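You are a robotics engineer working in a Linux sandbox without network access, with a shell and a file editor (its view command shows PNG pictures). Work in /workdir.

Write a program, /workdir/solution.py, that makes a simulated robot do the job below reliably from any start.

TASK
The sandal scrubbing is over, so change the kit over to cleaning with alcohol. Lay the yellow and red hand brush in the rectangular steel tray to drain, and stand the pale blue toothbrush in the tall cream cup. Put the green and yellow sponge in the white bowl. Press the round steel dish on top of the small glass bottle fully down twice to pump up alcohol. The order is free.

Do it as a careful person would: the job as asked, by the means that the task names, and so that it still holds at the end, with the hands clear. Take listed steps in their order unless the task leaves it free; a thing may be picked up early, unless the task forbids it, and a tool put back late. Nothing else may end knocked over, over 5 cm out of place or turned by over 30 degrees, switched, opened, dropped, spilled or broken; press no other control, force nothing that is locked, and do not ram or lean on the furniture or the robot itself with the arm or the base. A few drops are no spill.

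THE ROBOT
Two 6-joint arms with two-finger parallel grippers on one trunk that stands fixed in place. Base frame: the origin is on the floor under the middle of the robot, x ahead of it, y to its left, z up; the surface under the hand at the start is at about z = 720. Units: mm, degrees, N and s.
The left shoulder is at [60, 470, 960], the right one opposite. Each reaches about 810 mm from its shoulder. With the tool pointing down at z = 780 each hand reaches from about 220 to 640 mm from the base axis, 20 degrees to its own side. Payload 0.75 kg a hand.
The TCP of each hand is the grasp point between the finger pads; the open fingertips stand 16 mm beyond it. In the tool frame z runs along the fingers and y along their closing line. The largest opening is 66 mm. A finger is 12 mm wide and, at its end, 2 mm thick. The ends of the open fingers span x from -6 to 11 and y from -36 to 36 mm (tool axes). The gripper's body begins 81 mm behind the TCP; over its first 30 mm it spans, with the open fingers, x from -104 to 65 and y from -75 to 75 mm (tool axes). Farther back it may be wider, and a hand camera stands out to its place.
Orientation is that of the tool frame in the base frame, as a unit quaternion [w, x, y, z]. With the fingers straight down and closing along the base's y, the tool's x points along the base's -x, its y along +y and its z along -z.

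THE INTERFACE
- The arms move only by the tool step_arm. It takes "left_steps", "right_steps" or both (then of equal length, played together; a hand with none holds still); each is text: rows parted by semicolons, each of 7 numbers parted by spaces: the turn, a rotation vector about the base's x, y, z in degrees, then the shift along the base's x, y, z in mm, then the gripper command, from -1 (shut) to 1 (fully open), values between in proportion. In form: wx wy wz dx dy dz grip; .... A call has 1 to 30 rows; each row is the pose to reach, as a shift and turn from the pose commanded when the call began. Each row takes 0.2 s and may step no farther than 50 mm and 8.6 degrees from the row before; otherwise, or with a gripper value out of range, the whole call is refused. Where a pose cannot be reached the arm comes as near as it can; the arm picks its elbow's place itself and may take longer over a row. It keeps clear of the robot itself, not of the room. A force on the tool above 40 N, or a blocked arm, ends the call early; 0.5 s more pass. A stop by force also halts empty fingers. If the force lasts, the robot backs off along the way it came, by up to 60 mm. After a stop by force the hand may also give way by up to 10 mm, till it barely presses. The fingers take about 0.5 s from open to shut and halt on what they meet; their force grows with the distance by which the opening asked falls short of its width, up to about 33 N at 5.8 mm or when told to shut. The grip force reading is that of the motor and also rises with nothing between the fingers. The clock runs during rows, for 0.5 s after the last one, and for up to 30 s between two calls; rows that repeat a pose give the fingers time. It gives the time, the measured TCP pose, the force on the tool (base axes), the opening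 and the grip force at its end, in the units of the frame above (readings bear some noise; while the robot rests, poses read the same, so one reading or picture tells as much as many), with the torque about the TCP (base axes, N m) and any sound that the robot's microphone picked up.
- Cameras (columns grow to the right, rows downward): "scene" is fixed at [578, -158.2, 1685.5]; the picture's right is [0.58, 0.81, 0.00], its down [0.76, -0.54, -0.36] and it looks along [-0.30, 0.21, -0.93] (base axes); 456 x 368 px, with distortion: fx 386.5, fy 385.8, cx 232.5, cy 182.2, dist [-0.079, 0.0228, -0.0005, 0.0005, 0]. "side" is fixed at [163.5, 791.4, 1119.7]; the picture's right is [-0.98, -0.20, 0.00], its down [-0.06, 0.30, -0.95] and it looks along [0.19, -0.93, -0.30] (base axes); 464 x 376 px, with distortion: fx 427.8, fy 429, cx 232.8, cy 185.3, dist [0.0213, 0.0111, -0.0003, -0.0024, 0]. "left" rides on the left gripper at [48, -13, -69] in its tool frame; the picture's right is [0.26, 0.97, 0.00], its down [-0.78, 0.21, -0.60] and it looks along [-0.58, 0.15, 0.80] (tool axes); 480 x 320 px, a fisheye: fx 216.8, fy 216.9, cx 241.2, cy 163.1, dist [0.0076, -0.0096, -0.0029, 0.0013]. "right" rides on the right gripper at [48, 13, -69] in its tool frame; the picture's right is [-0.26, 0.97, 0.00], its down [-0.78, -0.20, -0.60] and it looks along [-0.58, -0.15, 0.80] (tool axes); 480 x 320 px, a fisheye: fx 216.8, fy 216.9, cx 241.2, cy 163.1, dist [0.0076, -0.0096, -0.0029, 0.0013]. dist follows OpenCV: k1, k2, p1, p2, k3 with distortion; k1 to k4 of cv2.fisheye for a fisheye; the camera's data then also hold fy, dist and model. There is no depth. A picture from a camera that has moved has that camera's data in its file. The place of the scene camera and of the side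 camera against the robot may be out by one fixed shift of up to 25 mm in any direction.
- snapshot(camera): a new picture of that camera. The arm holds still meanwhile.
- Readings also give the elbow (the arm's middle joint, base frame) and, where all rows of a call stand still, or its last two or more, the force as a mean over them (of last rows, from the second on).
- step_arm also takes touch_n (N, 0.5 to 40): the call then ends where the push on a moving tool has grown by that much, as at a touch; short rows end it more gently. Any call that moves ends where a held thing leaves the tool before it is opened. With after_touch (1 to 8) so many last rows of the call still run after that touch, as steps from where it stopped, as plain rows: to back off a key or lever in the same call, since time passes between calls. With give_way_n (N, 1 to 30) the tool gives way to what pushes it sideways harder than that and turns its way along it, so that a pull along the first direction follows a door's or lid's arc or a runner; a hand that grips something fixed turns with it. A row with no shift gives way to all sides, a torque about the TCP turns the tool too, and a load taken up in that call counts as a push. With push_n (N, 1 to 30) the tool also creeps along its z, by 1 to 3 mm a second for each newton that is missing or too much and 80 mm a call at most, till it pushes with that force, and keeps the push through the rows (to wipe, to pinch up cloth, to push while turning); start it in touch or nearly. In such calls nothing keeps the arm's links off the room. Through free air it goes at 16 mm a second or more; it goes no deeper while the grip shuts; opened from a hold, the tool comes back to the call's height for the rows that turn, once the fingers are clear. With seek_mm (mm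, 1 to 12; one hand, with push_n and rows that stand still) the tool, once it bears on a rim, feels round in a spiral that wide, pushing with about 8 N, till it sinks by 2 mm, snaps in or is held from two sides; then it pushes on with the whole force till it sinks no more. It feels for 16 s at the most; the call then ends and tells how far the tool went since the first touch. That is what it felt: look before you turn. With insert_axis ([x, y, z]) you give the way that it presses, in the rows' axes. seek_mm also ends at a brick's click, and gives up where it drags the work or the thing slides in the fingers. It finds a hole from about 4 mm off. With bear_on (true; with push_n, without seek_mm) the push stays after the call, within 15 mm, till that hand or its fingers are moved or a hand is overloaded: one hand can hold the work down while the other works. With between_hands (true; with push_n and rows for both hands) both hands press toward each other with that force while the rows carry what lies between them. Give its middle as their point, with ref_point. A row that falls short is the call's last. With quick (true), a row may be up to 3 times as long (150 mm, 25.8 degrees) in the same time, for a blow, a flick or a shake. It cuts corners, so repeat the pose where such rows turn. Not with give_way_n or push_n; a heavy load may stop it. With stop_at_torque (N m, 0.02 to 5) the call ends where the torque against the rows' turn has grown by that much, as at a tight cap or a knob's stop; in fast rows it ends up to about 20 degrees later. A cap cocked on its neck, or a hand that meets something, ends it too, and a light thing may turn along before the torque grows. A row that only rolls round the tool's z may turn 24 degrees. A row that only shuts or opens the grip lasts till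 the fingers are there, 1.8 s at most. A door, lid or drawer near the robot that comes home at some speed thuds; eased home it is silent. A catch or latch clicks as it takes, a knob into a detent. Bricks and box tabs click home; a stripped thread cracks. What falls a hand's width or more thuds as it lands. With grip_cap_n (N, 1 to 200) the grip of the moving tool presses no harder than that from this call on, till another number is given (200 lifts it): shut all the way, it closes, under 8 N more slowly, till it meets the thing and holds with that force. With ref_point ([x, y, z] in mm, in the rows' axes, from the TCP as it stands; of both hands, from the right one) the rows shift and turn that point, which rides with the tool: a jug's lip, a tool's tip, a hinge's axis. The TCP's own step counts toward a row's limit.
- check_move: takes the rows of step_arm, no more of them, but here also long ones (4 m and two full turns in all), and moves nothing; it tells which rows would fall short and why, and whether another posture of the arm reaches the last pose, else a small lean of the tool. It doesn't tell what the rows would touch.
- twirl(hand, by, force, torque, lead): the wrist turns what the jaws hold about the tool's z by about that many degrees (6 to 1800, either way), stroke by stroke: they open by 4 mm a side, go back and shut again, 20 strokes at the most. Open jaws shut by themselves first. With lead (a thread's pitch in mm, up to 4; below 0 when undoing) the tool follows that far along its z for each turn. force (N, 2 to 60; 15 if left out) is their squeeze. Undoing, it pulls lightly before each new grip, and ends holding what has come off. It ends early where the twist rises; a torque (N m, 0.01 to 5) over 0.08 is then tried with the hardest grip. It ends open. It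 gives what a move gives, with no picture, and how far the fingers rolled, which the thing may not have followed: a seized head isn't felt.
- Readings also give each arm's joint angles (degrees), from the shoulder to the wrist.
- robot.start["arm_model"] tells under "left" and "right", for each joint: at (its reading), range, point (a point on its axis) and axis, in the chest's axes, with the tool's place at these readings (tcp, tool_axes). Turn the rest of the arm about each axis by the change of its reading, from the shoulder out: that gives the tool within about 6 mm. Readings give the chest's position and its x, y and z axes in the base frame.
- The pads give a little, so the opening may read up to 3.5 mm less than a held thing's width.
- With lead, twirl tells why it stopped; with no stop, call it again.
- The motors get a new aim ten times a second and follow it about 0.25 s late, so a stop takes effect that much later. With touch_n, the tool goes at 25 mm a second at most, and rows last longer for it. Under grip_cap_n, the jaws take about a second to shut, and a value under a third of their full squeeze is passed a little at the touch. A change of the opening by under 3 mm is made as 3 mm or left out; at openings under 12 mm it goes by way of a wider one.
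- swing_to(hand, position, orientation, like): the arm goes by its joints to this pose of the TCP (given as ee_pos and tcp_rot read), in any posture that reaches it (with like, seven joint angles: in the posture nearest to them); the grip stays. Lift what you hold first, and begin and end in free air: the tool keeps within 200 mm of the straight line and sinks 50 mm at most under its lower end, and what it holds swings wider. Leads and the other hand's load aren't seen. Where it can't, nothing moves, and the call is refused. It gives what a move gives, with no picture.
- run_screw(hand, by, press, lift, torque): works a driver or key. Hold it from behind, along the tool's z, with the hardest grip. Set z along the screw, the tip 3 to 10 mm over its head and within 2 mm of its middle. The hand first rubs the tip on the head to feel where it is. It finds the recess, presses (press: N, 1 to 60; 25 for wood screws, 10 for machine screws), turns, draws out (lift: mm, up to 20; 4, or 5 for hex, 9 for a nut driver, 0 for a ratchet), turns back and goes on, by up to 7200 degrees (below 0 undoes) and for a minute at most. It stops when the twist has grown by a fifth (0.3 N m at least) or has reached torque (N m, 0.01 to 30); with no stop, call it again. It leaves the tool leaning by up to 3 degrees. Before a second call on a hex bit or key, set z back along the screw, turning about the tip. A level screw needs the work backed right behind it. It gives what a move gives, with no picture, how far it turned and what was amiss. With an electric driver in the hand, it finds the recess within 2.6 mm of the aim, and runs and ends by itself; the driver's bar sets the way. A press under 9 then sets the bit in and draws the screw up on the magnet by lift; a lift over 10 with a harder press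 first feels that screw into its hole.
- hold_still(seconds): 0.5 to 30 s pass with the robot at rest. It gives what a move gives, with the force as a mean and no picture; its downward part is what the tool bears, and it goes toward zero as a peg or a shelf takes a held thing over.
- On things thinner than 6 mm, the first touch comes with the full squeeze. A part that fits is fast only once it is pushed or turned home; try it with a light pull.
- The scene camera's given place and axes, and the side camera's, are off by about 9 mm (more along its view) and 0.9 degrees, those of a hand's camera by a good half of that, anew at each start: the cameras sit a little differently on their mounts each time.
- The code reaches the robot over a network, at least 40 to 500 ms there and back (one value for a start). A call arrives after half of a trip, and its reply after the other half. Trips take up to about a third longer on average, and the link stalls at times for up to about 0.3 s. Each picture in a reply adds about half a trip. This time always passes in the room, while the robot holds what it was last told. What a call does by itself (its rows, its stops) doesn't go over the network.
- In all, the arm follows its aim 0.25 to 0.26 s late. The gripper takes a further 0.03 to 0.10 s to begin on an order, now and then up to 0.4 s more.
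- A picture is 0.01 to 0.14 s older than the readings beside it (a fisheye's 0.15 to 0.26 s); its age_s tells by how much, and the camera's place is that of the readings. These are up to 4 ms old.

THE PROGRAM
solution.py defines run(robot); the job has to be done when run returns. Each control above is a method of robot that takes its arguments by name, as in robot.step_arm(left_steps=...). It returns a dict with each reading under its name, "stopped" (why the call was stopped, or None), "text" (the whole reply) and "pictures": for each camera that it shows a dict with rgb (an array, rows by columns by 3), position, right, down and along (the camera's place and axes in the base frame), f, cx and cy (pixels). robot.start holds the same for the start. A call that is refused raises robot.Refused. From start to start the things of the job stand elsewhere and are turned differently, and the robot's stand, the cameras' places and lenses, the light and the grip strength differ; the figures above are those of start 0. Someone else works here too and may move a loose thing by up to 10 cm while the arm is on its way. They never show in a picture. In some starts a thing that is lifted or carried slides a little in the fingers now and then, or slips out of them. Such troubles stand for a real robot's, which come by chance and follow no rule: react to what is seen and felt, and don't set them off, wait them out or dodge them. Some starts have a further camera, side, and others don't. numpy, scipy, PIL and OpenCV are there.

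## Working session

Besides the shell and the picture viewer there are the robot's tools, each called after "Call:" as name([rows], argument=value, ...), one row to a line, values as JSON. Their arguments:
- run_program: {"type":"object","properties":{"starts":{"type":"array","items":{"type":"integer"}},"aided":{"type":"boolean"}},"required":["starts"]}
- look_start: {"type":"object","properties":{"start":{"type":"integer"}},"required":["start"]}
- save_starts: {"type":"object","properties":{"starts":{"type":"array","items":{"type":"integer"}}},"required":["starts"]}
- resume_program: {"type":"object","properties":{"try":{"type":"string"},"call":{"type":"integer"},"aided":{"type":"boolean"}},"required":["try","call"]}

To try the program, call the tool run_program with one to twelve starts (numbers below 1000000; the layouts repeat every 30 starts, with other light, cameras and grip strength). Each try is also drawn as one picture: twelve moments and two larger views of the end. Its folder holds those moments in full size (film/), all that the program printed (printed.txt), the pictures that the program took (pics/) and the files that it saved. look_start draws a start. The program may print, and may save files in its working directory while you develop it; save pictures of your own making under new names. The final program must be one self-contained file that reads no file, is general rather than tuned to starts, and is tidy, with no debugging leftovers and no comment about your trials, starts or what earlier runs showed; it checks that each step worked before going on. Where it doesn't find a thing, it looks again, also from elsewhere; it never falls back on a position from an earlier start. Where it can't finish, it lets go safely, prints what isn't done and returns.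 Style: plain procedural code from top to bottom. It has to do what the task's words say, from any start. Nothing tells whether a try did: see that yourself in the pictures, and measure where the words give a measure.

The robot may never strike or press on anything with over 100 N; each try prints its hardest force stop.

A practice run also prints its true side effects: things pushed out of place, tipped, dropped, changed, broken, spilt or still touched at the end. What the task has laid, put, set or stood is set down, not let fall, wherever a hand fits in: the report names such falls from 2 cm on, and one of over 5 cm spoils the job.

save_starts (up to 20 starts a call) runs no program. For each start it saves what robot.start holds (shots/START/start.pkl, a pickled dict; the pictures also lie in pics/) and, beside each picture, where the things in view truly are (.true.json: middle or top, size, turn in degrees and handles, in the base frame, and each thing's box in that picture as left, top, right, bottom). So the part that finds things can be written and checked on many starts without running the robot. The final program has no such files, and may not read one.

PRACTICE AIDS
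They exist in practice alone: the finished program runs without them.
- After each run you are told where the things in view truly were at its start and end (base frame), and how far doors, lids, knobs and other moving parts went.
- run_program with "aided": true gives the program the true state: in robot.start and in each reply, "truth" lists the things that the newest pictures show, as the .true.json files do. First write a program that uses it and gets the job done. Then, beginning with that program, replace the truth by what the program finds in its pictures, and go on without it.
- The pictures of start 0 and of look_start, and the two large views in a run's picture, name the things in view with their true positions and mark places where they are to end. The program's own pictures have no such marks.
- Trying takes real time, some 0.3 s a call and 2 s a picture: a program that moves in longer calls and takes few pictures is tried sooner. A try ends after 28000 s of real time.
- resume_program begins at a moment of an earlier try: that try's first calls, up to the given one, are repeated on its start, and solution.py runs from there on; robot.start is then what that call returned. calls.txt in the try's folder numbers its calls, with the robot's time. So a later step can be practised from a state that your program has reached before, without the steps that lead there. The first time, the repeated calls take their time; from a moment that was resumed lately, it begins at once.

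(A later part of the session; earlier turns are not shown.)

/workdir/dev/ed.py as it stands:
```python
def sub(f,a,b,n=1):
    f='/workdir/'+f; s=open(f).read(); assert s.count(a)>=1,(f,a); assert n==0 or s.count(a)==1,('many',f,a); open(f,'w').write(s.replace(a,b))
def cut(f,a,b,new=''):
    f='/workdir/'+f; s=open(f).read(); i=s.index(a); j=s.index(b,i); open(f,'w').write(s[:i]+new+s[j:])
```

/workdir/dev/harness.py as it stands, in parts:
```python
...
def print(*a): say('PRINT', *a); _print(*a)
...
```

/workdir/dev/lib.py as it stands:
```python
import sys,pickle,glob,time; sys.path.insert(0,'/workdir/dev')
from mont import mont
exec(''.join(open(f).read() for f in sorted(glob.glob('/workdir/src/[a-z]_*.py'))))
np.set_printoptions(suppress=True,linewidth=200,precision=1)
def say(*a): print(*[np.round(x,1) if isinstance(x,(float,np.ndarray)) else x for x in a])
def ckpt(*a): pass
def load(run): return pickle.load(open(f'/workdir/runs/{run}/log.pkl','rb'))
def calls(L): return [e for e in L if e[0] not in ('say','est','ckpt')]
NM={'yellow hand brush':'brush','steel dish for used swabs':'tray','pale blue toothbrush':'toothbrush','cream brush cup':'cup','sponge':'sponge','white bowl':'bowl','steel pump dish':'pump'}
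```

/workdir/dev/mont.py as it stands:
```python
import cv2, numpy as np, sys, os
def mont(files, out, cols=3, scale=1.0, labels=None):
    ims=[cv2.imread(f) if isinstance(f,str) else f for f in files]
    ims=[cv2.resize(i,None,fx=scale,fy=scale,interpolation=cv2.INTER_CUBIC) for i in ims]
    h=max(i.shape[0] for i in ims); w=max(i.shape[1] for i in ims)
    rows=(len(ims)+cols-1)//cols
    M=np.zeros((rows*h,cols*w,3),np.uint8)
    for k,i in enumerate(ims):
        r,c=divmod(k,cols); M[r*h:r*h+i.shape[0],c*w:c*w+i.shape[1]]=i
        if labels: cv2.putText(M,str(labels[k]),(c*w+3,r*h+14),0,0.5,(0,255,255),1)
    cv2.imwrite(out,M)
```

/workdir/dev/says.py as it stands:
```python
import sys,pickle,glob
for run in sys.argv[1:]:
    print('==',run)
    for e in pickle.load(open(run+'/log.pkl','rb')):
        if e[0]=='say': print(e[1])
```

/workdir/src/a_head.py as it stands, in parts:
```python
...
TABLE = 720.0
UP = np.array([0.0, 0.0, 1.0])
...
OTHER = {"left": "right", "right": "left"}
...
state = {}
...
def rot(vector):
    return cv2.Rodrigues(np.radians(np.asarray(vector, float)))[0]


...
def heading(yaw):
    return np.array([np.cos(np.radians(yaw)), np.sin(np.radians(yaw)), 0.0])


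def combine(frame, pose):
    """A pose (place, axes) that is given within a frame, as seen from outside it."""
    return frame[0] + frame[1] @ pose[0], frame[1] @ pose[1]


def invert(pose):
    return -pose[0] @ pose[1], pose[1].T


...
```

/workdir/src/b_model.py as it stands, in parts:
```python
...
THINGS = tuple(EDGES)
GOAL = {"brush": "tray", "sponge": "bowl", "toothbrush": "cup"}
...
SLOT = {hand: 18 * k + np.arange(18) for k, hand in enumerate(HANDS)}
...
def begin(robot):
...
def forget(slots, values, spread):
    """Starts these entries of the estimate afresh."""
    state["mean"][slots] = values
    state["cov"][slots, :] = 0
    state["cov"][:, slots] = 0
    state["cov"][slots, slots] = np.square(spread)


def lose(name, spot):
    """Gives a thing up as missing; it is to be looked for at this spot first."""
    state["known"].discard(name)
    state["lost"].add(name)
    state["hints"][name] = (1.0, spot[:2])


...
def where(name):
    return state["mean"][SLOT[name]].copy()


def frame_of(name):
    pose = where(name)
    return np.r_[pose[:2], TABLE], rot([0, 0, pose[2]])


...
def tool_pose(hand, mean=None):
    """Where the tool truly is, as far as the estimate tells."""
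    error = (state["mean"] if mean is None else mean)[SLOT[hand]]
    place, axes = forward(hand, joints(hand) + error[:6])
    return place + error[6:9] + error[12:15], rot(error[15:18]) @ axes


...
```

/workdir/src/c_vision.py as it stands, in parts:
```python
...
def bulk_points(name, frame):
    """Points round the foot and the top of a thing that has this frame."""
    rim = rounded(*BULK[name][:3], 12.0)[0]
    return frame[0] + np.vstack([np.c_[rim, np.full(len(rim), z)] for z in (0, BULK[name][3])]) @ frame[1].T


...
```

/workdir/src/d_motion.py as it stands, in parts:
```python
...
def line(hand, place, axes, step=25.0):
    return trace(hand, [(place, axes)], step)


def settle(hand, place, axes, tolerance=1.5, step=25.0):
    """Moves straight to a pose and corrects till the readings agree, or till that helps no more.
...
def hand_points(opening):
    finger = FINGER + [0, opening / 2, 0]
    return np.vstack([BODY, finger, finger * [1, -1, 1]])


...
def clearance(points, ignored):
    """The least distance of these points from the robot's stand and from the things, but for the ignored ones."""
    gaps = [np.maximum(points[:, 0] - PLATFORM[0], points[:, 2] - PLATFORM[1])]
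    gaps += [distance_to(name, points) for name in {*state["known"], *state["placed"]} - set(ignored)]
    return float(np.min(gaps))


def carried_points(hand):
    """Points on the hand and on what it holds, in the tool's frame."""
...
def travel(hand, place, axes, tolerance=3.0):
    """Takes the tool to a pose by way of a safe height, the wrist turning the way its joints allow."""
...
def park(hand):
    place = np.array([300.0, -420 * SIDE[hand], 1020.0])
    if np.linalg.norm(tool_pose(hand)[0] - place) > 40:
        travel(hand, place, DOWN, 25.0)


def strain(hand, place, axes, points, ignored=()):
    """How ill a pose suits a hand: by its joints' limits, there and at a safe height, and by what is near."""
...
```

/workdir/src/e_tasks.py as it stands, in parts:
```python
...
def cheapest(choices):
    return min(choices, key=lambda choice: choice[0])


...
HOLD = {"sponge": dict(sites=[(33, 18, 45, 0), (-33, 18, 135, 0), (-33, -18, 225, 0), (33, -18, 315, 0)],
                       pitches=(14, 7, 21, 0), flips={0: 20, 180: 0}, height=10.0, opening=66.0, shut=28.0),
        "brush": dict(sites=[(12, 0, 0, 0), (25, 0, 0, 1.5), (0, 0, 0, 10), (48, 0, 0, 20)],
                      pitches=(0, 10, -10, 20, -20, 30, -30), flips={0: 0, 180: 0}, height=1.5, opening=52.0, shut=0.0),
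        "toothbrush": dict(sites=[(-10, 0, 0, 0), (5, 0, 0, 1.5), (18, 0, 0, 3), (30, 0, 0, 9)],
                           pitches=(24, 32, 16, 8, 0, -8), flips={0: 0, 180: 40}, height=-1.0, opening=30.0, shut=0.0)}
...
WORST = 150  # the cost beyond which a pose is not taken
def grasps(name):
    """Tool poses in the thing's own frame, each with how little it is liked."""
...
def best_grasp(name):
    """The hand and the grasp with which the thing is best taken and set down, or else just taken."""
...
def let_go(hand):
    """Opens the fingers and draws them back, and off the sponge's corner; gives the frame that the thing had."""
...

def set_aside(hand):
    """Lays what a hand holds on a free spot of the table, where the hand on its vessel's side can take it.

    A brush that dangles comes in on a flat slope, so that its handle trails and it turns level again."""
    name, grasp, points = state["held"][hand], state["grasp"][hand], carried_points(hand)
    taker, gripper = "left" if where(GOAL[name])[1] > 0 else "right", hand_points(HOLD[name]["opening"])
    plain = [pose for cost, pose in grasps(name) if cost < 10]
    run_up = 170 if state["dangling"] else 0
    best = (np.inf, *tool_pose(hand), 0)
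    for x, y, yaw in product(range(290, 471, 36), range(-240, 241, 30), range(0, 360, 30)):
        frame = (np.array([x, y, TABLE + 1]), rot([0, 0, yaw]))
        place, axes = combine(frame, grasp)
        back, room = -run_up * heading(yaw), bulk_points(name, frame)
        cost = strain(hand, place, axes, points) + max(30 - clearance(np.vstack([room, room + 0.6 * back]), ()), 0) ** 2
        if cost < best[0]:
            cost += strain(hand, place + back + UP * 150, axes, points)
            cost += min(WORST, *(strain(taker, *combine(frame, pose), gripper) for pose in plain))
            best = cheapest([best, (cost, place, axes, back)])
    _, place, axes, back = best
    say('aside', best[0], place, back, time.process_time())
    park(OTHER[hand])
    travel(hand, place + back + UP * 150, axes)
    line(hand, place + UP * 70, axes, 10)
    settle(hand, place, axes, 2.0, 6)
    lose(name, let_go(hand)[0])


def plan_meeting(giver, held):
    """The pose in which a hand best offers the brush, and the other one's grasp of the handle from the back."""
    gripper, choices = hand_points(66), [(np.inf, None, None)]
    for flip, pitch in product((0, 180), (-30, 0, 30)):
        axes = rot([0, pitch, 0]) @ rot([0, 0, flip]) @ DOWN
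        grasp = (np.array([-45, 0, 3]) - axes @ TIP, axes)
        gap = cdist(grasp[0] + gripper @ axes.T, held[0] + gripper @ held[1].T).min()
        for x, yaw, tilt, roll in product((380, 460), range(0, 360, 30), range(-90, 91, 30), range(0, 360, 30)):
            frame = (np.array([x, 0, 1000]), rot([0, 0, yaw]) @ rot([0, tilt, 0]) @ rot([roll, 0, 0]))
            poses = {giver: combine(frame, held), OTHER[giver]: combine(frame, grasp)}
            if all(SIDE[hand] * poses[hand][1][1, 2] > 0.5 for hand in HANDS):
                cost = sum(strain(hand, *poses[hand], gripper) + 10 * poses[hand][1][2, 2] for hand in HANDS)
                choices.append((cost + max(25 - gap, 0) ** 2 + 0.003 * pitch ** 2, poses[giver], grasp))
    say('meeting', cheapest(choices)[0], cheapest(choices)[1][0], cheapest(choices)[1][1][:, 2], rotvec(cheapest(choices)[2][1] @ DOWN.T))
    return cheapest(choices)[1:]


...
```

Call:
run_program(starts=[90,91,93,95], aided=true)

```text
start 90: the program ran to its end; ended at 131 s after 68 calls; force stops 0; side effects: none; picture: runs/034_start90/film.png
truly, at the start (base frame, mm): yellow hand brush middle [343.0, 243.0, 732.0], turned -127.0 degrees; steel dish for used swabs middle [471.0, 271.0, 729.0], turned -97.0 degrees; pale blue toothbrush middle [468.0, 34.0, 727.0], turned -173.0 degrees; cream brush cup middle [484.0, 137.0, 768.0], turned 28.0 degrees; sponge middle [363.0, -76.0, 736.0]; white bowl middle [490.0, -115.0, 750.0], turned 178.0 degrees; steel pump dish middle [380.0, -290.0, 815.0], slid to -0.0 (shut 0.0, open 6.0); steel pump collar middle [380.0, -290.0, 768.0], turned -90.0 degrees; glass pump bottle middle [380.0, -290.0, 760.0], turned -90.0 degrees; nail brush middle [520.0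, -300.0, 737.0], turned -90.0 degrees
truly, at the end (base frame, mm): yellow hand brush middle [475.0, 294.0, 738.0], turned -97.0 degrees; steel dish for used swabs middle [471.0, 271.0, 729.0], turned -97.0 degrees; pale blue toothbrush middle [468.0, 34.0, 727.0], turned -173.0 degrees; cream brush cup middle [484.0, 137.0, 768.0], turned 28.0 degrees; sponge middle [363.0, -76.0, 736.0]; white bowl middle [490.0, -115.0, 750.0], turned 178.0 degrees; steel pump dish middle [380.0, -290.0, 815.0], slid to -0.0 (shut 0.0, open 6.0); steel pump collar middle [380.0, -290.0, 768.0], turned -90.0 degrees; glass pump bottle middle [380.0, -290.0, 760.0], turned -90.0 degrees; black right sandal middle [716.0, 59.0, 760.0], turned 136.0 degrees; nail brush middle [520.0, -300.0, 737.0], turned -90.0 degrees; clear measuring cup middle [701.0, 412.0, 565.0], turned -90.0 degrees; white pail lid middle [475.0, 385.0, 487.0], turned -90.0 degrees
truly, parts that move: steel pump dish slides from 0 (shut) to 6 (open) mm: -0 at the start, -0 to -0 on the way, -0 at the end

start 91: the program ran to its end; ended at 168 s after 83 calls; force stops 0; side effects: none; picture: runs/034_start91/film.png
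truly, at the start (base frame, mm): yellow hand brush middle [331.0, 124.0, 732.0], turned -32.0 degrees; steel dish for used swabs middle [410.0, 310.0, 729.0], turned -144.0 degrees; pale blue toothbrush middle [323.0, -26.0, 727.0], turned -27.0 degrees; cream brush cup middle [505.0, 16.0, 768.0], turned 51.0 degrees; sponge middle [302.0, -220.0, 736.0]; white bowl middle [498.0, -184.0, 750.0], turned 93.0 degrees; steel pump dish middle [380.0, -340.0, 815.0], slid to -0.0 (shut 0.0, open 6.0); steel pump collar middle [380.0, -340.0, 768.0], turned -90.0 degrees; glass pump bottle middle [380.0, -340.0, 760.0], turned -90.0 degrees
truly, at the end (base frame, mm): yellow hand brush middle [391.0, 297.0, 738.0], turned 36.0 degrees; steel dish for used swabs middle [410.0, 310.0, 729.0], turned -144.0 degrees; pale blue toothbrush middle [323.0, -26.0, 727.0], turned -27.0 degrees; cream brush cup middle [505.0, 16.0, 768.0], turned 51.0 degrees; sponge middle [302.0, -220.0, 736.0]; white bowl middle [498.0, -184.0, 750.0], turned 93.0 degrees; steel pump dish middle [380.0, -340.0, 815.0], slid to -0.0 (shut 0.0, open 6.0); steel pump collar middle [380.0, -340.0, 768.0], turned -90.0 degrees; glass pump bottle middle [380.0, -340.0, 760.0], turned -90.0 degrees; nail brush middle [520.0, -350.0, 737.0], turned -90.0 degrees; white pail lid middle [475.0, 335.0, 487.0], turned -90.0 degrees
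truly, parts that move: steel pump dish slides from 0 (shut) to 6 (open) mm: -0 at the start, -0 to -0 on the way, -0 at the end; right box flap turns from -25 (shut) to 165 (open) degrees: -0.3 at the start, -0.3 to -0.3 on the way, -0.3 at the end
the brush is not where it was

start 93: the program ran to its end; ended at 316 s after 132 calls; force stops 0; side effects: hand brush tipped; hand brush on the floor; hand brush was dropped, not set down; picture: runs/034_start93/film.png
truly, at the start (base frame, mm): yellow hand brush middle [455.0, 229.0, 732.0], turned 93.0 degrees; steel dish for used swabs middle [376.0, 393.0, 729.0], turned 86.0 degrees; pale blue toothbrush middle [376.0, 157.0, 727.0], turned 66.0 degrees; cream brush cup middle [540.0, 217.0, 768.0], turned 95.0 degrees; sponge middle [373.0, -144.0, 736.0]; white bowl middle [508.0, 16.0, 750.0], turned -34.0 degrees; steel pump dish middle [430.0, -240.0, 815.0], slid to -0.0 (shut 0.0, open 6.0); steel pump collar middle [430.0, -240.0, 768.0], turned -90.0 degrees; glass pump bottle middle [430.0, -240.0, 760.0], turned -90.0 degrees; nail brush middle [570.0, -250.0, 737.0], turned -90.0 degrees
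truly, at the end (base frame, mm): yellow hand brush middle [286.0, -32.0, 11.0], turned -81.0 degrees; steel dish for used swabs middle [376.0, 393.0, 729.0], turned 86.0 degrees; pale blue toothbrush middle [376.0, 157.0, 727.0], turned 66.0 degrees; cream brush cup middle [540.0, 217.0, 768.0], turned 95.0 degrees; sponge middle [373.0, -144.0, 736.0]; white bowl middle [508.0, 16.0, 750.0], turned -34.0 degrees; steel pump dish middle [430.0, -240.0, 815.0], slid to -0.0 (shut 0.0, open 6.0); steel pump collar middle [430.0, -240.0, 768.0], turned -90.0 degrees; glass pump bottle middle [430.0, -240.0, 760.0], turned -90.0 degrees; nail brush middle [570.0, -250.0, 737.0], turned -90.0 degrees; black right sandal middle [766.0, 110.0, 760.0], turned 136.0 degrees
truly, parts that move: steel pump dish slides from 0 (shut) to 6 (open) mm: -0 at the start, -0 to -0 on the way, -0 at the end; right box flap turns from -25 (shut) to 165 (open) degrees: -0.3 at the start, -0.3 to -0.3 on the way, -0.3 at the end
the brush has turned in the fingers
the brush could not be found

start 95: the program ran to its end; ended at 176 s after 99 calls; force stops 0; side effects: none; picture: runs/034_start95/film.png
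truly, at the start (base frame, mm): yellow hand brush middle [340.0, 130.0, 732.0], turned 0.0 degrees; steel dish for used swabs middle [355.0, 234.0, 729.0], turned -11.0 degrees; pale blue toothbrush middle [388.0, 34.0, 727.0], turned 2.0 degrees; cream brush cup middle [497.0, 226.0, 768.0], turned -170.0 degrees; sponge middle [319.0, -106.0, 736.0]; white bowl middle [470.0, -126.0, 750.0], turned -108.0 degrees; steel pump dish middle [380.0, -290.0, 815.0], slid to -0.0 (shut 0.0, open 6.0); steel pump collar middle [380.0, -290.0, 768.0], turned -90.0 degrees; glass pump bottle middle [380.0, -290.0, 760.0], turned -90.0 degrees; nail brush middle [520.0, -300.0, 737.0], turned -90.0 degrees
truly, at the end (base frame, mm): yellow hand brush middle [332.0, 238.0, 738.0], turned -11.0 degrees; steel dish for used swabs middle [355.0, 234.0, 729.0], turned -11.0 degrees; pale blue toothbrush middle [388.0, 34.0, 727.0], turned 2.0 degrees; cream brush cup middle [497.0, 226.0, 768.0], turned -170.0 degrees; sponge middle [319.0, -106.0, 736.0]; white bowl middle [470.0, -126.0, 750.0], turned -108.0 degrees; steel pump dish middle [380.0, -290.0, 815.0], slid to -0.0 (shut 0.0, open 6.0); steel pump collar middle [380.0, -290.0, 768.0], turned -90.0 degrees; glass pump bottle middle [380.0, -290.0, 760.0], turned -90.0 degrees; nail brush middle [520.0, -300.0, 737.0], turned -90.0 degrees; black right sandal middle [716.0, 60.0, 760.0], turned 136.0 degrees
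truly, parts that move: steel pump dish slides from 0 (shut) to 6 (open) mm: -0 at the start, -0 to -0 on the way, -0 at the end
the brush has turned in the fingers
```

```bash
cd /workdir && python3 dev/says.py runs/034_start90 | grep -v ' off ' ; python3 dev/says.py runs/034_start91 | grep -v ' off '; python3 dev/says.py runs/034_start93| grep -v ' off '; python3 dev/says.py runs/034_start95| grep -v ' off '
```

```text
== runs/034_start90
[17] CKPT 
[17] plan brush left 1.0 [52.   0.   2.5] [  0. -10.   0.]
[32] width 29.4 33.1
[36] cap 8 29.4 6.6 1 [343.0, 244.0, 871.0]
[38] cap 5 29.4 6.1 1 [343.0, 243.0, 872.0]
[40] cap 3 29.4 3.7 0 [344.0, 243.0, 873.0]
[42] cap 2 29.4 3.4 0 [344.0, 243.0, 873.0]
[44] cap 1.4 29.4 3.3 0 [344.0, 242.0, 873.0]
[46] cap 1 29.4 3.5 0 [345.0, 242.0, 873.0]
[48] PRINT PIVOT 29.4 0 [344.0, 242.0, 874.0]
[48] width 29.4 32.4
[48] rest 0.0 [24.8 -0.  11. ] [-11.    0.  179.7]
[49] held 0.9
[51] held 0.9
[51] vantage [-125.6   -1.4  126.7] cusptr
[54] held 0.9
[57] held 0.9
[61] held 0.9
[68] cover brush [0.374, 0.0, 0.13, -0.009]
[68] real time 208
== runs/034_start91
[10] JUMP toothbrush [9.9 7.6 1.1]
[17] CKPT 
[17] plan brush left 0.1 [52.   0.   1.5] [0. 0. 0.]
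[25] PRINT the brush is not where it was
[29] cover brush [0.0, 0.0, 0.032, -0.016]
[29] plan brush left 1.4 [52.   0.   2.5] [  0. -10.   0.]
[42] width 29.4 33.1
[46] cap 8 29.4 6.5 0 [435.0, 119.0, 875.0]
[48] cap 5 29.4 6.9 0 [435.0, 119.0, 875.0]
[50] cap 3 29.4 3.3 9 [437.0, 118.0, 867.0]
[52] cap 2 29.4 3.7 9 [437.0, 118.0, 867.0]
[54] cap 1.4 29.4 3.1 9 [437.0, 118.0, 868.0]
[56] cap 1 29.4 3.5 9 [437.0, 118.0, 868.0]
[58] PRINT PIVOT 29.2 9 [437.0, 118.0, 868.0]
[58] width 29.2 31.9
[58] rest 0.0 [-24.8   0.   11. ] [0. 7. 0.]
[59] held 0.8
[62] held 0.8
[62] vantage [-65.4  35.9 125.3] tr
[66] held 0.8
[71] held 0.8
[76] held 0.8
[83] cover brush [0.374, 0.0, 0.125, -0.01]
[83] real time 251
== runs/034_start93
[6] JUMP toothbrush [10.4 -6.7  1.5]
[8] JUMP sponge [ 15.2 -18.6  -2.2]
[8] JUMP toothbrush [ 7.5 12.4  1.7]
[8] JUMP cup [ 5.2 16.9  1.9]
[17] CKPT 
[17] plan brush left 1.6 [52.   0.   2.5] [ 0. 10.  0.]
[33] width 28.8 29.0
[37] cap 8 28.8 8.5 0 [459.0, 229.0, 876.0]
[39] cap 5 28.8 5.6 0 [459.0, 230.0, 876.0]
[41] cap 3 29.3 3.8 0 [459.0, 230.0, 876.0]
[43] cap 2 29.3 3.5 0 [459.0, 230.0, 877.0]
[45] cap 1.4 29.3 3.2 0 [459.0, 230.0, 877.0]
[47] cap 1 25.1 0.4 91 [457.0, 280.0, 802.0]
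[49] PRINT PIVOT 24.0 92 [458.0, 281.0, 802.0]
[49] width 24.0 26.6
[49] rest 0.6 [-24.8   0.   11. ] [0. 7. 0.]
[50] held 0.2
[50] PRINT the brush has turned in the fingers
[51] aside 3.6 [290.   61.3 738.6] [  0. 170.  -0.] 18.3
[59] SOUND heard: thud, thud
[65] cover brush [0.0, 0.0, 0.017, -0.01]
[132] PRINT the brush could not be found
[132] real time 510
== runs/034_start95
[17] CKPT 
[17] plan brush left 1.4 [52.   0.   2.5] [  0. -10.   0.]
[32] width 29.1 22.0
[36] cap 8 29.1 9.1 1 [342.0, 128.0, 873.0]
[38] cap 5 29.2 3.9 1 [342.0, 128.0, 873.0]
[40] cap 3 29.2 4.4 0 [342.0, 128.0, 874.0]
[42] cap 2 29.2 2.4 66 [373.0, 132.0, 832.0]
[44] PRINT PIVOT 28.9 66 [373.0, 131.0, 833.0]
[44] width 28.9 21.2
[44] rest 0.0 [24.8 -0.  11. ] [-11.    0.  179.7]
[45] held 0.5
[45] PRINT the brush has turned in the fingers
[46] aside 24.8 [487.2  90.  740. ] [-170.   -0.   -0.] 15.8
[62] cover brush [0.0, 0.049, 0.046, -0.001]
[62] plan brush left 1.5 [12.   0.   2.5] [-15.7  -0.  179.3]
[76] width 28.1 22.0
[77] width 28.1 22.3
[77] rest 0.0 [24.8 -0.  11. ] [-11.    0.  179.7]
[78] held 0.9
[80] held 0.9
[80] vantage [  1.6 -76.6 125. ] sptotr
[84] held 0.9
[87] held 0.9
[91] held 0.9
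[99] cover brush [0.375, 0.13, 0.097, 0.002]
[99] real time 276
```

View /workdir/runs/034_start93/film.png

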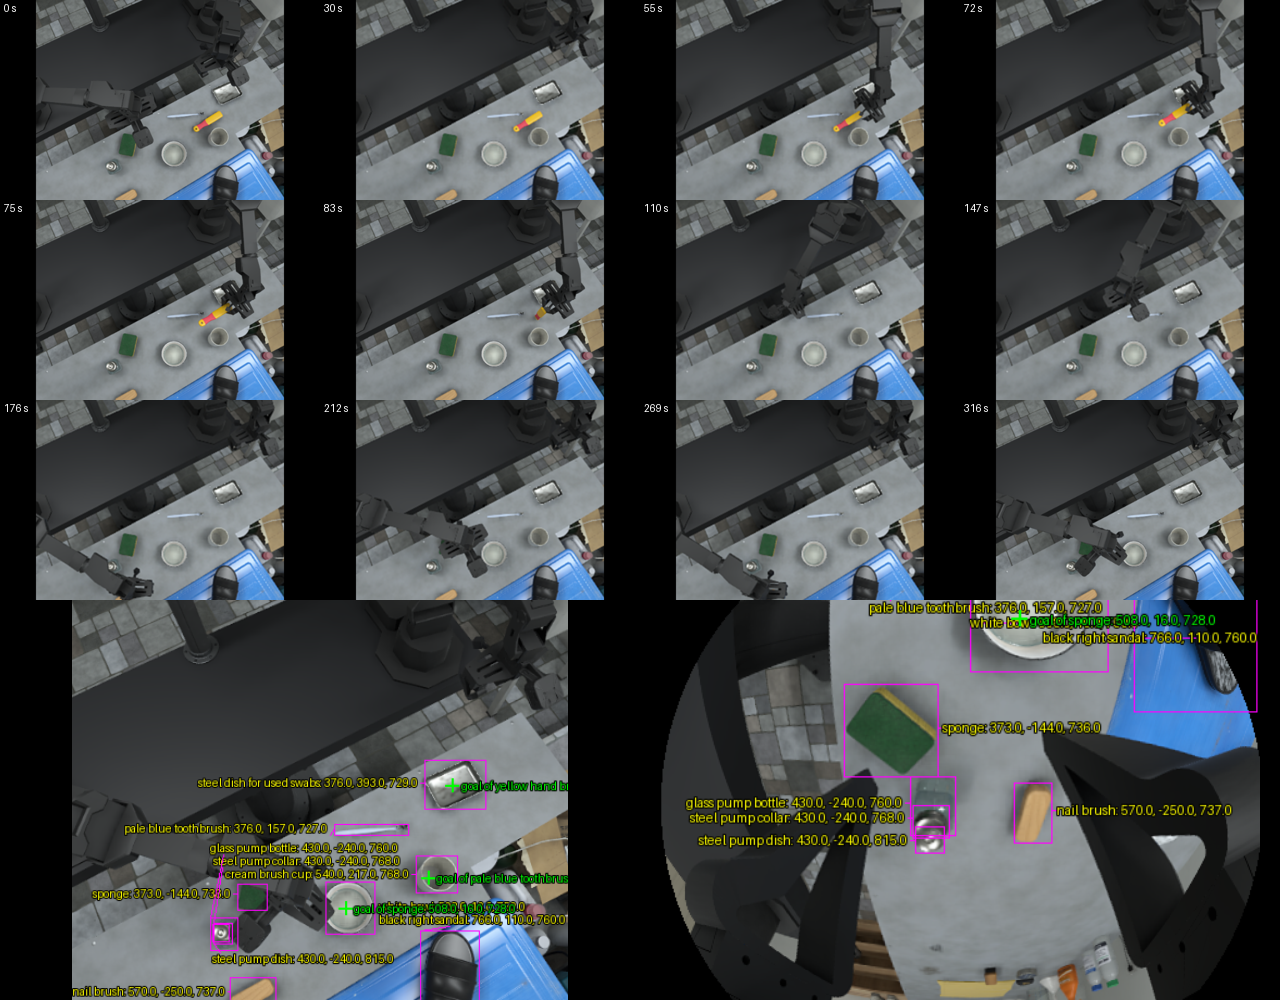

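```bash
cd /workdir && ls shots | head -50; cat > /tmp/ext.py <<'EOF'
import sys,json,glob; sys.path.insert(0,'/workdir/dev')
from lib import *
done=set()
for d in sorted(glob.glob('/workdir/shots/*'),key=lambda s:int(s.split('/')[-1])):
    n=int(d.split('/')[-1])
    if n%30 in done: continue
    done.add(n%30); T={}
    for f in glob.glob(d+'/pics/*.true.json'):
        j=json.load(open(f)); j=j if isinstance(j,list) else j.get('things',j)
        for t in j: T[t['name']]=t
    P=[]
    for k,t in T.items():
        if k in NM: P.append(bulk_points(NM[k],(np.r_[t['centre'][:2],720],rot([0,0,t.get('yaw',0)]))))
    P=np.vstack(P); p=np.array(T['steel pump dish']['centre'])
    print(n,len([k for k in T if k in NM]),p[:2],'box',P.min(0)[:2]-p[:2],P.max(0)[:2]-p[:2],[(k,(np.array(t['centre'])-[p[0],p[1],0]).tolist()) for k,t in T.items() if k not in NM and 'pump' not in k and 700<t['centre'][2]<800])
EOF
python3 /tmp/ext.py
```

```text
0
1
10
11
12
13
14
15
16
17
18
19
2
3
4
5
6
7
8
9
0 7 [ 380. -290.] box [-91.8 -32.9] [176.1 629.3] [('nail brush', [140.0, -10.0, 737.0]), ('black right sandal', [336.0, 350.0, 760.0])]
1 7 [ 380. -340.] box [-137.2  -32.9] [173. 719.] []
2 7 [ 380. -290.] box [-129.4  -32.9] [163.6 604.2] [('nail brush', [140.0, -10.0, 737.0])]
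3 7 [ 430. -240.] box [-104.   -32.9] [147.9 699.6] [('nail brush', [140.0, -10.0, 737.0])]
4 7 [ 430. -240.] box [-145.7  -32.9] [172.9 629.5] []
5 7 [ 380. -290.] box [-118.   -32.9] [155. 578.] [('black right sandal', [336.0, 350.0, 760.0])]
6 7 [ 380. -240.] box [-135.   -32.9] [161.9 704.2] [('nail brush', [140.0, -10.0, 737.0])]
7 7 [ 380. -290.] box [-151.   -32.9] [161.8 670.7] [('nail brush', [140.0, -10.0, 737.0])]
8 7 [ 380. -290.] box [-131.   -32.9] [182.  689.7] [('nail brush', [140.0, -10.0, 737.0])]
9 7 [ 380. -290.] box [-162.   -32.9] [150.  720.8] [('nail brush', [140.0, -10.0, 737.0]), ('black right sandal', [336.0, 349.0, 760.0])]
10 7 [ 380. -340.] box [-144.   -32.9] [126.9 635.9] [('nail brush', [140.0, -10.0, 737.0])]
11 7 [ 380. -340.] box [-151.   -32.9] [176.9 623.3] []
12 7 [ 430. -240.] box [-142.   -32.9] [190.9 592.8] [('nail brush', [140.0, -10.0, 737.0])]
13 7 [ 380. -290.] box [-118.   -32.9] [176.  649.5] [('nail brush', [140.0, -10.0, 737.0])]
14 7 [ 380. -290.] box [-118.   -32.9] [178.9 602.5] [('nail brush', [140.0, -10.0, 737.0])]
15 7 [ 380. -340.] box [-155.6  -32.9] [168.7 623.6] [('nail brush', [140.0, -10.0, 737.0])]
16 7 [ 380. -340.] box [-130.3  -32.9] [169.7 711.9] []
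17 7 [ 380. -290.] box [-138.   -32.9] [156.9 699.7] [('nail brush', [140.0, -10.0, 737.0])]
18 7 [ 380. -290.] box [-150.   -32.9] [106.8 679.3] [('nail brush', [140.0, -10.0, 737.0])]
19 7 [ 380. -240.] box [-147.   -32.9] [169.9 615.3] []
```

```bash
cd /workdir && cat > /tmp/top.py <<'EOF'
import sys,json,glob; sys.path.insert(0,'/workdir/dev')
from lib import *
ims=[];lab=[]
for n in range(20):
    s=pickle.load(open(f'/workdir/shots/{n}/start.pkl','rb')); p=s['pictures']['scene']
    xs,ys=np.arange(150,700,2.),np.arange(-600,700,2.)
    P=np.stack([*np.meshgrid(xs,ys,indexing='ij'),np.full((len(xs),len(ys)),720.)],-1).reshape(-1,3)
    A=np.array([p['right'],p['down'],p['along']]); L=(P-p['position'])@A.T
    px=cv2.projectPoints(L,np.zeros(3),np.zeros(3),np.array([[p['f'],0,p['cx']],[0,p['fy'],p['cy']],[0,0,1.]]),np.array(p['dist'],float))[0].reshape(len(xs),len(ys),2).astype(np.float32)
    im=cv2.remap(p['rgb'][...,::-1].copy(),px,None,cv2.INTER_LINEAR)
    for x in (200,300,400,500,600): im[(x-150)//2,::4]=(0,0,255)
    for y in (-400,0,400): im[::4,(y+600)//2]=(0,0,255)
    ims.append(im);lab.append(str(n))
mont(ims,'/workdir/view/a.png',4,0.72,lab)
EOF
python3 /tmp/top.py
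```

```text
(no output)
```

View /workdir/view/a.png

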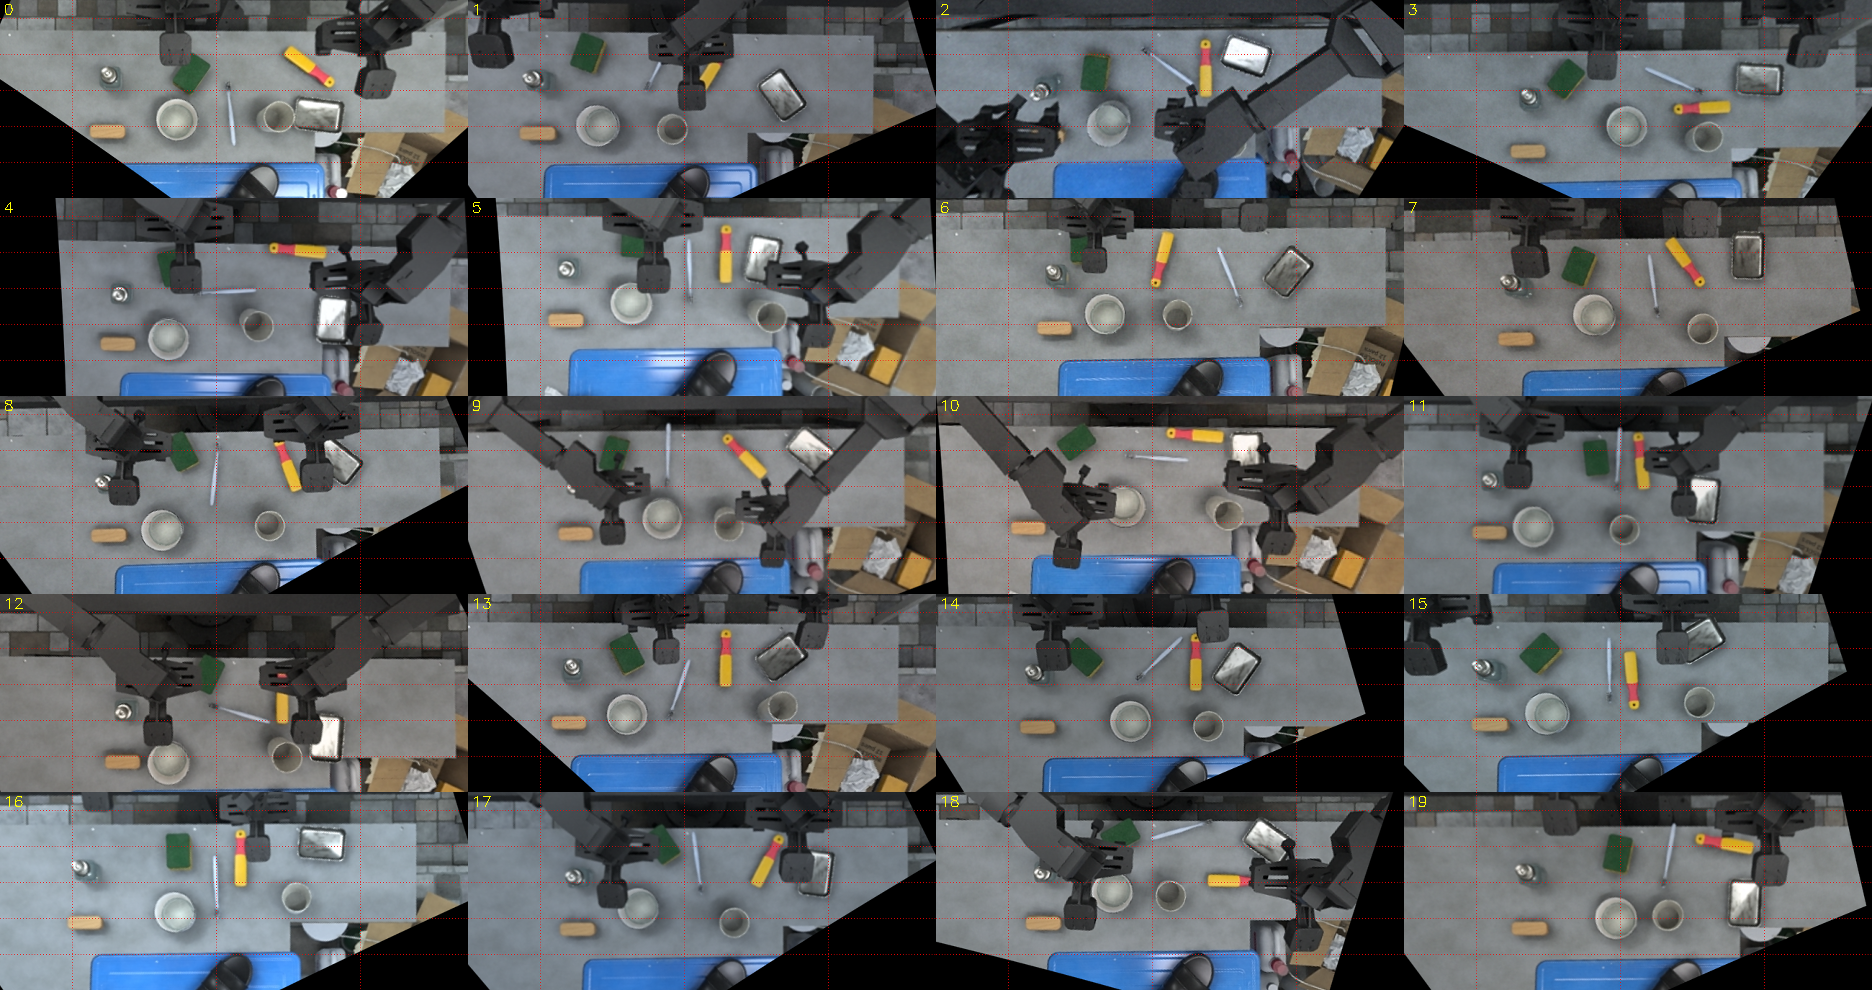

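```bash
cd /workdir && cat > /tmp/e.py <<'EOF'
import sys; sys.path.insert(0,'/workdir/dev')
from ed import *
cut('src/e_tasks.py','def set_aside(hand):','def plan_meeting(','''def free_spot(hand, run_up):
    """The tool pose in which a hand best lays its load between the things on the table, and the way back from it.

    The hand on the vessel's side has to be able to take the thing from there."""
    name, grasp, points = state["held"][hand], state["grasp"][hand], carried_points(hand)
    taker, gripper = "left" if where(GOAL[name])[1] > 0 else "right", hand_points(HOLD[name]["opening"])
    plain = [pose for cost, pose in grasps(name) if cost < 10]
    area = cv2.convexHull(np.float32([where(thing)[:2] for thing in THINGS if where(thing).any()]))
    best = (np.inf, tool_pose(hand), 0)
    for x, y, yaw in product(range(270, 560, 30), range(-330, 420, 30), range(0, 360, 30)):
        frame, back = (np.array([x, y, TABLE + 1]), rot([0, 0, yaw])), -run_up * heading(yaw)
        inset = min(cv2.pointPolygonTest(area, (frame[0] + share * back)[:2], True) for share in (0, 0.7))
        room = bulk_points(name, frame)
        cost = 0.1 * max(25 - inset, 0) ** 2 + max(30 - clearance(np.vstack([room, room + 0.6 * back]), ()), 0) ** 2
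        if cost < best[0]:
            place, axes = combine(frame, grasp)
            cost += strain(hand, place, axes, points) + strain(hand, place + back + UP * 150, axes, points)
        if cost < best[0]:
            cost += min(WORST, *(strain(taker, *combine(frame, pose), gripper) for pose in plain))
            best = cheapest([best, (cost, (place, axes), back)])
    say('aside', best[0], best[1][0], best[2], time.process_time())
    return best[1:]


def set_aside(hand):
    """Lays what a hand holds on the table. A dangling brush comes in on a flat slope, which drags it level."""
    name = state["held"][hand]
    (place, axes), back = free_spot(hand, 170 if state["dangling"] else 0)
    park(OTHER[hand])
    travel(hand, place + back + UP * 150, axes)
    line(hand, place + UP * 70, axes, 10)
    settle(hand, place, axes, 2.0, 6)
    lose(name, let_go(hand)[0])


''')
EOF
python3 /tmp/e.py; cat > dev/spots.py <<'EOF'
import sys,json,glob; sys.path.insert(0,'/workdir/dev')
from lib import *
class R: pass
quiet=lambda *a:None
for n in map(int,sys.argv[1:]):
    T={}
    for f in glob.glob(f'/workdir/shots/{n}/pics/*.true.json'):
        j=json.load(open(f)); j=j if isinstance(j,list) else j.get('things',j)
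        for t in j: T[t['name']]=t
    for name,dang in (('brush',1),('brush',0),('toothbrush',0),('sponge',0)):
        r=R(); r.start=pickle.load(open(f'/workdir/shots/{n}/start.pkl','rb')); begin(r)
        for k,t in T.items():
            if k in NM: forget(SLOT[NM[k]],[*t['centre'][:2],t.get('yaw',0)],[1,1,1]); state['known'].add(NM[k])
        for o in ('sponge','brush','toothbrush'):
            if o==name: break
            state['known'].discard(o); state['placed'][o]=frame_of(GOAL[o])
        say=quiet
        hand,grasp=best_grasp(name); state['held'][hand]=name; state['grasp'][hand]=grasp; state['known'].discard(name); state['dangling']=bool(dang)
        out=[]; say=lambda *a: out.append(a[1]); t0=time.process_time()
        pose,back=free_spot(hand,170*dang); fr=combine(pose,invert(grasp)); P=bulk_points(name,fr); Q=np.vstack([P,P+.6*back]); pu=where('pump')
        nail=np.linalg.norm((np.abs(Q[:,:2]-pu[:2]-[140,-10])-[18,46]).clip(0),axis=1).min()
        print(n,name,dang,hand,f'cost {out[0]:.0f} at',fr[0][:2],round(np.degrees(np.arctan2(fr[1][1,0],fr[1][0,0]))),f'edge mid {fr[0][0]-pu[0]+145:.0f} all {Q[:,0].min()-pu[0]+145:.0f} nail {nail:.0f} clear {clearance(Q,()):.0f} t {time.process_time()-t0:.0f}')
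EOF
(python3 dev/spots.py 0 1 2 3 4 5 6 7 8 9 > /tmp/a.txt & python3 dev/spots.py 10 11 12 13 14 15 16 17 18 19 > /tmp/b.txt; wait); cat /tmp/a.txt /tmp/b.txt | sort -k2,3 -s
```

```text
aside 232.3 [273.1 121.7 743.7] [  -0. -170.   -0.] 3.5
aside 34.0 [360.  248.  738.5] [  -0. -170.   -0.] 4.2
plan brush left 0.1 [12.   0.   1.5] [  0.   0. 180.]
plan brush left 61.5 [25.   0.   7.9] [12. 10.  1.]Traceback (most recent call last):
  File "/workdir/dev/spots.py", line 22, in <module>
    print(n,name,dang,hand,f'cost {out[0]:.0f} at',fr[0][:2],round(np.degrees(np.arctan2(fr[1][1,0],fr[1][0,0]))),f'edge mid {fr[0][0]-pu[0]+145:.0f} all {Q[:,0].min()-pu[0]+145:.0f} nail {nail:.0f} clear {clearance(Q,()):.0f} t {time.process_time()-t0:.0f}')
                                   ~~~^^^
IndexError: list index out of range
Traceback (most recent call last):
  File "/workdir/dev/spots.py", line 22, in <module>
    print(n,name,dang,hand,f'cost {out[0]:.0f} at',fr[0][:2],round(np.degrees(np.arctan2(fr[1][1,0],fr[1][0,0]))),f'edge mid {fr[0][0]-pu[0]+145:.0f} all {Q[:,0].min()-pu[0]+145:.0f} nail {nail:.0f} clear {clearance(Q,()):.0f} t {time.process_time()-t0:.0f}')
                                   ~~~^^^
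IndexError: list index out of range
```

```bash
cd /workdir && sed -i 's/say=quiet/lib.say=quiet/; s/out=\[\]; say=/out=[]; lib.say=/; s/^from lib import \*/from lib import *; import lib/' dev/spots.py; (python3 dev/spots.py 0 1 2 3 4 5 6 7 8 9 > /tmp/a.txt & python3 dev/spots.py 10 11 12 13 14 15 16 17 18 19 > /tmp/b.txt; wait); cat /tmp/a.txt /tmp/b.txt | sort -k2,3 -s
```

```text
0 brush 0 left cost 10 at [360. 210.] 90 edge mid 125 all 109 nail 409 clear 44 t 4
1 brush 0 left cost 0 at [360.  30.] 150 edge mid 125 all 53 nail 297 clear 36 t 3
2 brush 0 left cost 6 at [450.  60.] 90 edge mid 215 all 199 nail 241 clear 33 t 3
3 brush 0 left cost 1 at [420. -60.] 150 edge mid 135 all 63 nail 119 clear 39 t 3
4 brush 0 left cost 0 at [360. 150.] 90 edge mid 75 all 59 nail 331 clear 36 t 4
5 brush 0 left cost 0 at [390. 120.] 0 edge mid 155 all 77 nail 361 clear 44 t 3
6 brush 0 left cost 0 at [360.  30.] 60 edge mid 125 all 77 nail 233 clear 48 t 3
7 brush 0 left cost 0 at [330. 180.] 60 edge mid 95 all 47 nail 412 clear 36 t 3
8 brush 0 left cost 0 at [360.  60.] 0 edge mid 125 all 47 nail 307 clear 40 t 3
9 brush 0 left cost 0 at [330.  30.] 0 edge mid 95 all 17 nail 287 clear 49 t 3
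10 brush 0 left cost 11 at [390.  60.] -90 edge mid 155 all 139 nail 305 clear 31 t 3
11 brush 0 left cost 0 at [390.  90.] 0 edge mid 155 all 77 nail 381 clear 40 t 3
12 brush 0 left cost 7 at [360.   0.] 90 edge mid 75 all 59 nail 220 clear 38 t 3
13 brush 0 left cost 0 at [360. 120.] 0 edge mid 125 all 47 nail 365 clear 66 t 3
14 brush 0 left cost 0 at [390.  90.] 150 edge mid 155 all 83 nail 301 clear 46 t 3
15 brush 0 left cost 0 at [330.  60.] 0 edge mid 95 all 17 nail 363 clear 52 t 3
16 brush 0 left cost 0 at [360.  90.] 0 edge mid 125 all 47 nail 385 clear 57 t 3
17 brush 0 left cost 0 at [360. 120.] -150 edge mid 125 all 53 nail 379 clear 34 t 2
18 brush 0 left cost 0 at [330. 120.] 90 edge mid 95 all 79 nail 338 clear 35 t 3
19 brush 0 left cost 0 at [330. 210.] 0 edge mid 95 all 17 nail 411 clear 52 t 3
0 brush 1 left cost 34 at [360. 240.] 90 edge mid 125 all 109 nail 341 clear 34 t 3
1 brush 1 left cost 19 at [450. 150.] 30 edge mid 215 all 54 nail 403 clear 52 t 3
2 brush 1 left cost 389 at [390. 210.] 60 edge mid 155 all 56 nail 357 clear 15 t 3
3 brush 1 left cost 183 at [450. 270.] 90 edge mid 165 all 149 nail 309 clear 17 t 3
4 brush 1 left cost 0 at [360. 150.] -150 edge mid 75 all 3 nail 387 clear 31 t 4
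5 brush 1 left cost 116 at [480. 120.] 0 edge mid 245 all 65 nail 358 clear 44 t 3
6 brush 1 left cost 3 at [360.  60.] -120 edge mid 125 all 77 nail 255 clear 28 t 3
7 brush 1 left cost 91 at [300. 180.] -150 edge mid 65 all -7 nail 461 clear 28 t 3
8 brush 1 left cost 4 at [390. 210.] 60 edge mid 155 all 56 nail 357 clear 48 t 3
9 brush 1 left cost 0 at [330.  90.] -120 edge mid 95 all 47 nail 336 clear 55 t 2
10 brush 1 left cost 232 at [270.  90.] 90 edge mid 35 all 19 nail 307 clear 28 t 3
11 brush 1 left cost 277 at [450. 120.] 0 edge mid 215 all 35 nail 408 clear 46 t 3
12 brush 1 left cost 57 at [360.  60.] -120 edge mid 75 all 27 nail 290 clear 28 t 3
13 brush 1 left cost 84 at [450. 120.] 0 edge mid 215 all 35 nail 358 clear 66 t 3
14 brush 1 left cost 303 at [420.  90.] -30 edge mid 185 all 24 nail 297 clear 35 t 3
15 brush 1 left cost 142 at [420.  90.] 30 edge mid 185 all 24 nail 366 clear 22 t 3
16 brush 1 left cost 48 at [330. 150.] 180 edge mid 95 all 17 nail 438 clear 29 t 3
17 brush 1 left cost 43 at [330. 120.] -150 edge mid 95 all 23 nail 394 clear 27 t 3
18 brush 1 left cost 57 at [360. 180.] 90 edge mid 125 all 109 nail 287 clear 23 t 3
19 brush 1 left cost 95 at [360. 210.] 180 edge mid 125 all 47 nail 398 clear 36 t 3
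0 sponge 0 right cost 33 at [390. -60.] 60 edge mid 155 all 108 nail 178 clear 24 t 4
1 sponge 0 right cost 0 at [ 330. -210.] 0 edge mid 95 all 48 nail 143 clear 66 t 3
2 sponge 0 right cost 0 at [420.   0.] 60 edge mid 185 all 138 nail 217 clear 37 t 3
3 sponge 0 right cost 3 at [420. -90.] 180 edge mid 135 all 88 nail 124 clear 34 t 4
4 sponge 0 right cost 3 at [ 390. -120.] 0 edge mid 105 all 58 nail 129 clear 38 t 4
5 sponge 0 right cost 0 at [360. -60.] -120 edge mid 125 all 77 nail 198 clear 34 t 3
6 sponge 0 right cost 0 at [ 330. -120.] 60 edge mid 95 all 48 nail 159 clear 49 t 3
7 sponge 0 right cost 0 at [ 360. -150.] -60 edge mid 125 all 78 nail 123 clear 35 t 3
8 sponge 0 right cost 0 at [330. -90.] 0 edge mid 95 all 48 nail 185 clear 40 t 3
9 sponge 0 right cost 0 at [ 330. -180.] 0 edge mid 95 all 48 nail 135 clear 47 t 3
10 sponge 0 right cost 0 at [ 330. -210.] 0 edge mid 95 all 48 nail 143 clear 66 t 3
11 sponge 0 right cost 0 at [ 360. -120.] 0 edge mid 125 all 78 nail 182 clear 70 t 3
12 sponge 0 right cost 0 at [ 420. -120.] -90 edge mid 135 all 103 nail 110 clear 40 t 3
13 sponge 0 right cost 0 at [ 360. -150.] 150 edge mid 125 all 71 nail 128 clear 34 t 3
14 sponge 0 right cost 0 at [ 360. -180.] -150 edge mid 125 all 72 nail 113 clear 40 t 3
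15 sponge 0 right cost 0 at [ 360. -210.] 0 edge mid 125 all 78 nail 117 clear 32 t 3
16 sponge 0 right cost 0 at [ 360. -120.] 60 edge mid 125 all 78 nail 189 clear 32 t 3
17 sponge 0 right cost 0 at [330. -90.] 150 edge mid 95 all 41 nail 187 clear 33 t 3
18 sponge 0 right cost 14 at [300. -90.] -60 edge mid 65 all 18 nail 208 clear 28 t 3
19 sponge 0 right cost 0 at [360. -60.] 180 edge mid 125 all 78 nail 152 clear 36 t 3
0 toothbrush 0 left cost 0 at [390. -30.] 90 edge mid 155 all 149 nail 174 clear 39 t 4
1 toothbrush 0 right cost 0 at [360.  30.] -90 edge mid 125 all 119 nail 283 clear 101 t 3
2 toothbrush 0 left cost 0 at [360.   0.] 90 edge mid 125 all 119 nail 216 clear 67 t 3
3 toothbrush 0 left cost 0 at [420.  90.] -150 edge mid 135 all 56 nail 315 clear 47 t 3
4 toothbrush 0 right cost 0 at [390.  -0.] 180 edge mid 105 all 17 nail 213 clear 75 t 4
5 toothbrush 0 left cost 0 at [360.   0.] 90 edge mid 125 all 119 nail 216 clear 59 t 3
6 toothbrush 0 left cost 0 at [360. -60.] 90 edge mid 125 all 119 nail 150 clear 60 t 2
7 toothbrush 0 left cost 0 at [330. 180.] 60 edge mid 95 all 48 nail 416 clear 36 t 3
8 toothbrush 0 left cost 0 at [330.  -0.] 60 edge mid 95 all 48 nail 275 clear 83 t 3
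9 toothbrush 0 right cost 0 at [330. -90.] 90 edge mid 95 all 89 nail 186 clear 84 t 3
10 toothbrush 0 left cost 0 at [300.   0.] 60 edge mid 65 all 18 nail 332 clear 53 t 3
11 toothbrush 0 right cost 0 at [360. -90.] 90 edge mid 125 all 119 nail 188 clear 93 t 4
12 toothbrush 0 left cost 0 at [390.  60.] 30 edge mid 105 all 29 nail 304 clear 65 t 3
13 toothbrush 0 left cost 0 at [360.  30.] 0 edge mid 125 all 36 nail 285 clear 71 t 3
14 toothbrush 0 left cost 0 at [360.   0.] 90 edge mid 125 all 119 nail 216 clear 83 t 3
15 toothbrush 0 left cost 0 at [330.  60.] 0 edge mid 95 all 6 nail 370 clear 41 t 3
16 toothbrush 0 left cost 0 at [360.  30.] 0 edge mid 125 all 36 nail 334 clear 71 t 3
17 toothbrush 0 left cost 0 at [330. -30.] 90 edge mid 95 all 89 nail 217 clear 74 t 3
18 toothbrush 0 left cost 0 at [300. 120.] 60 edge mid 65 all 18 nail 384 clear 53 t 3
19 toothbrush 0 left cost 0 at [330. 150.] 30 edge mid 95 all 19 nail 387 clear 54 t 3
```

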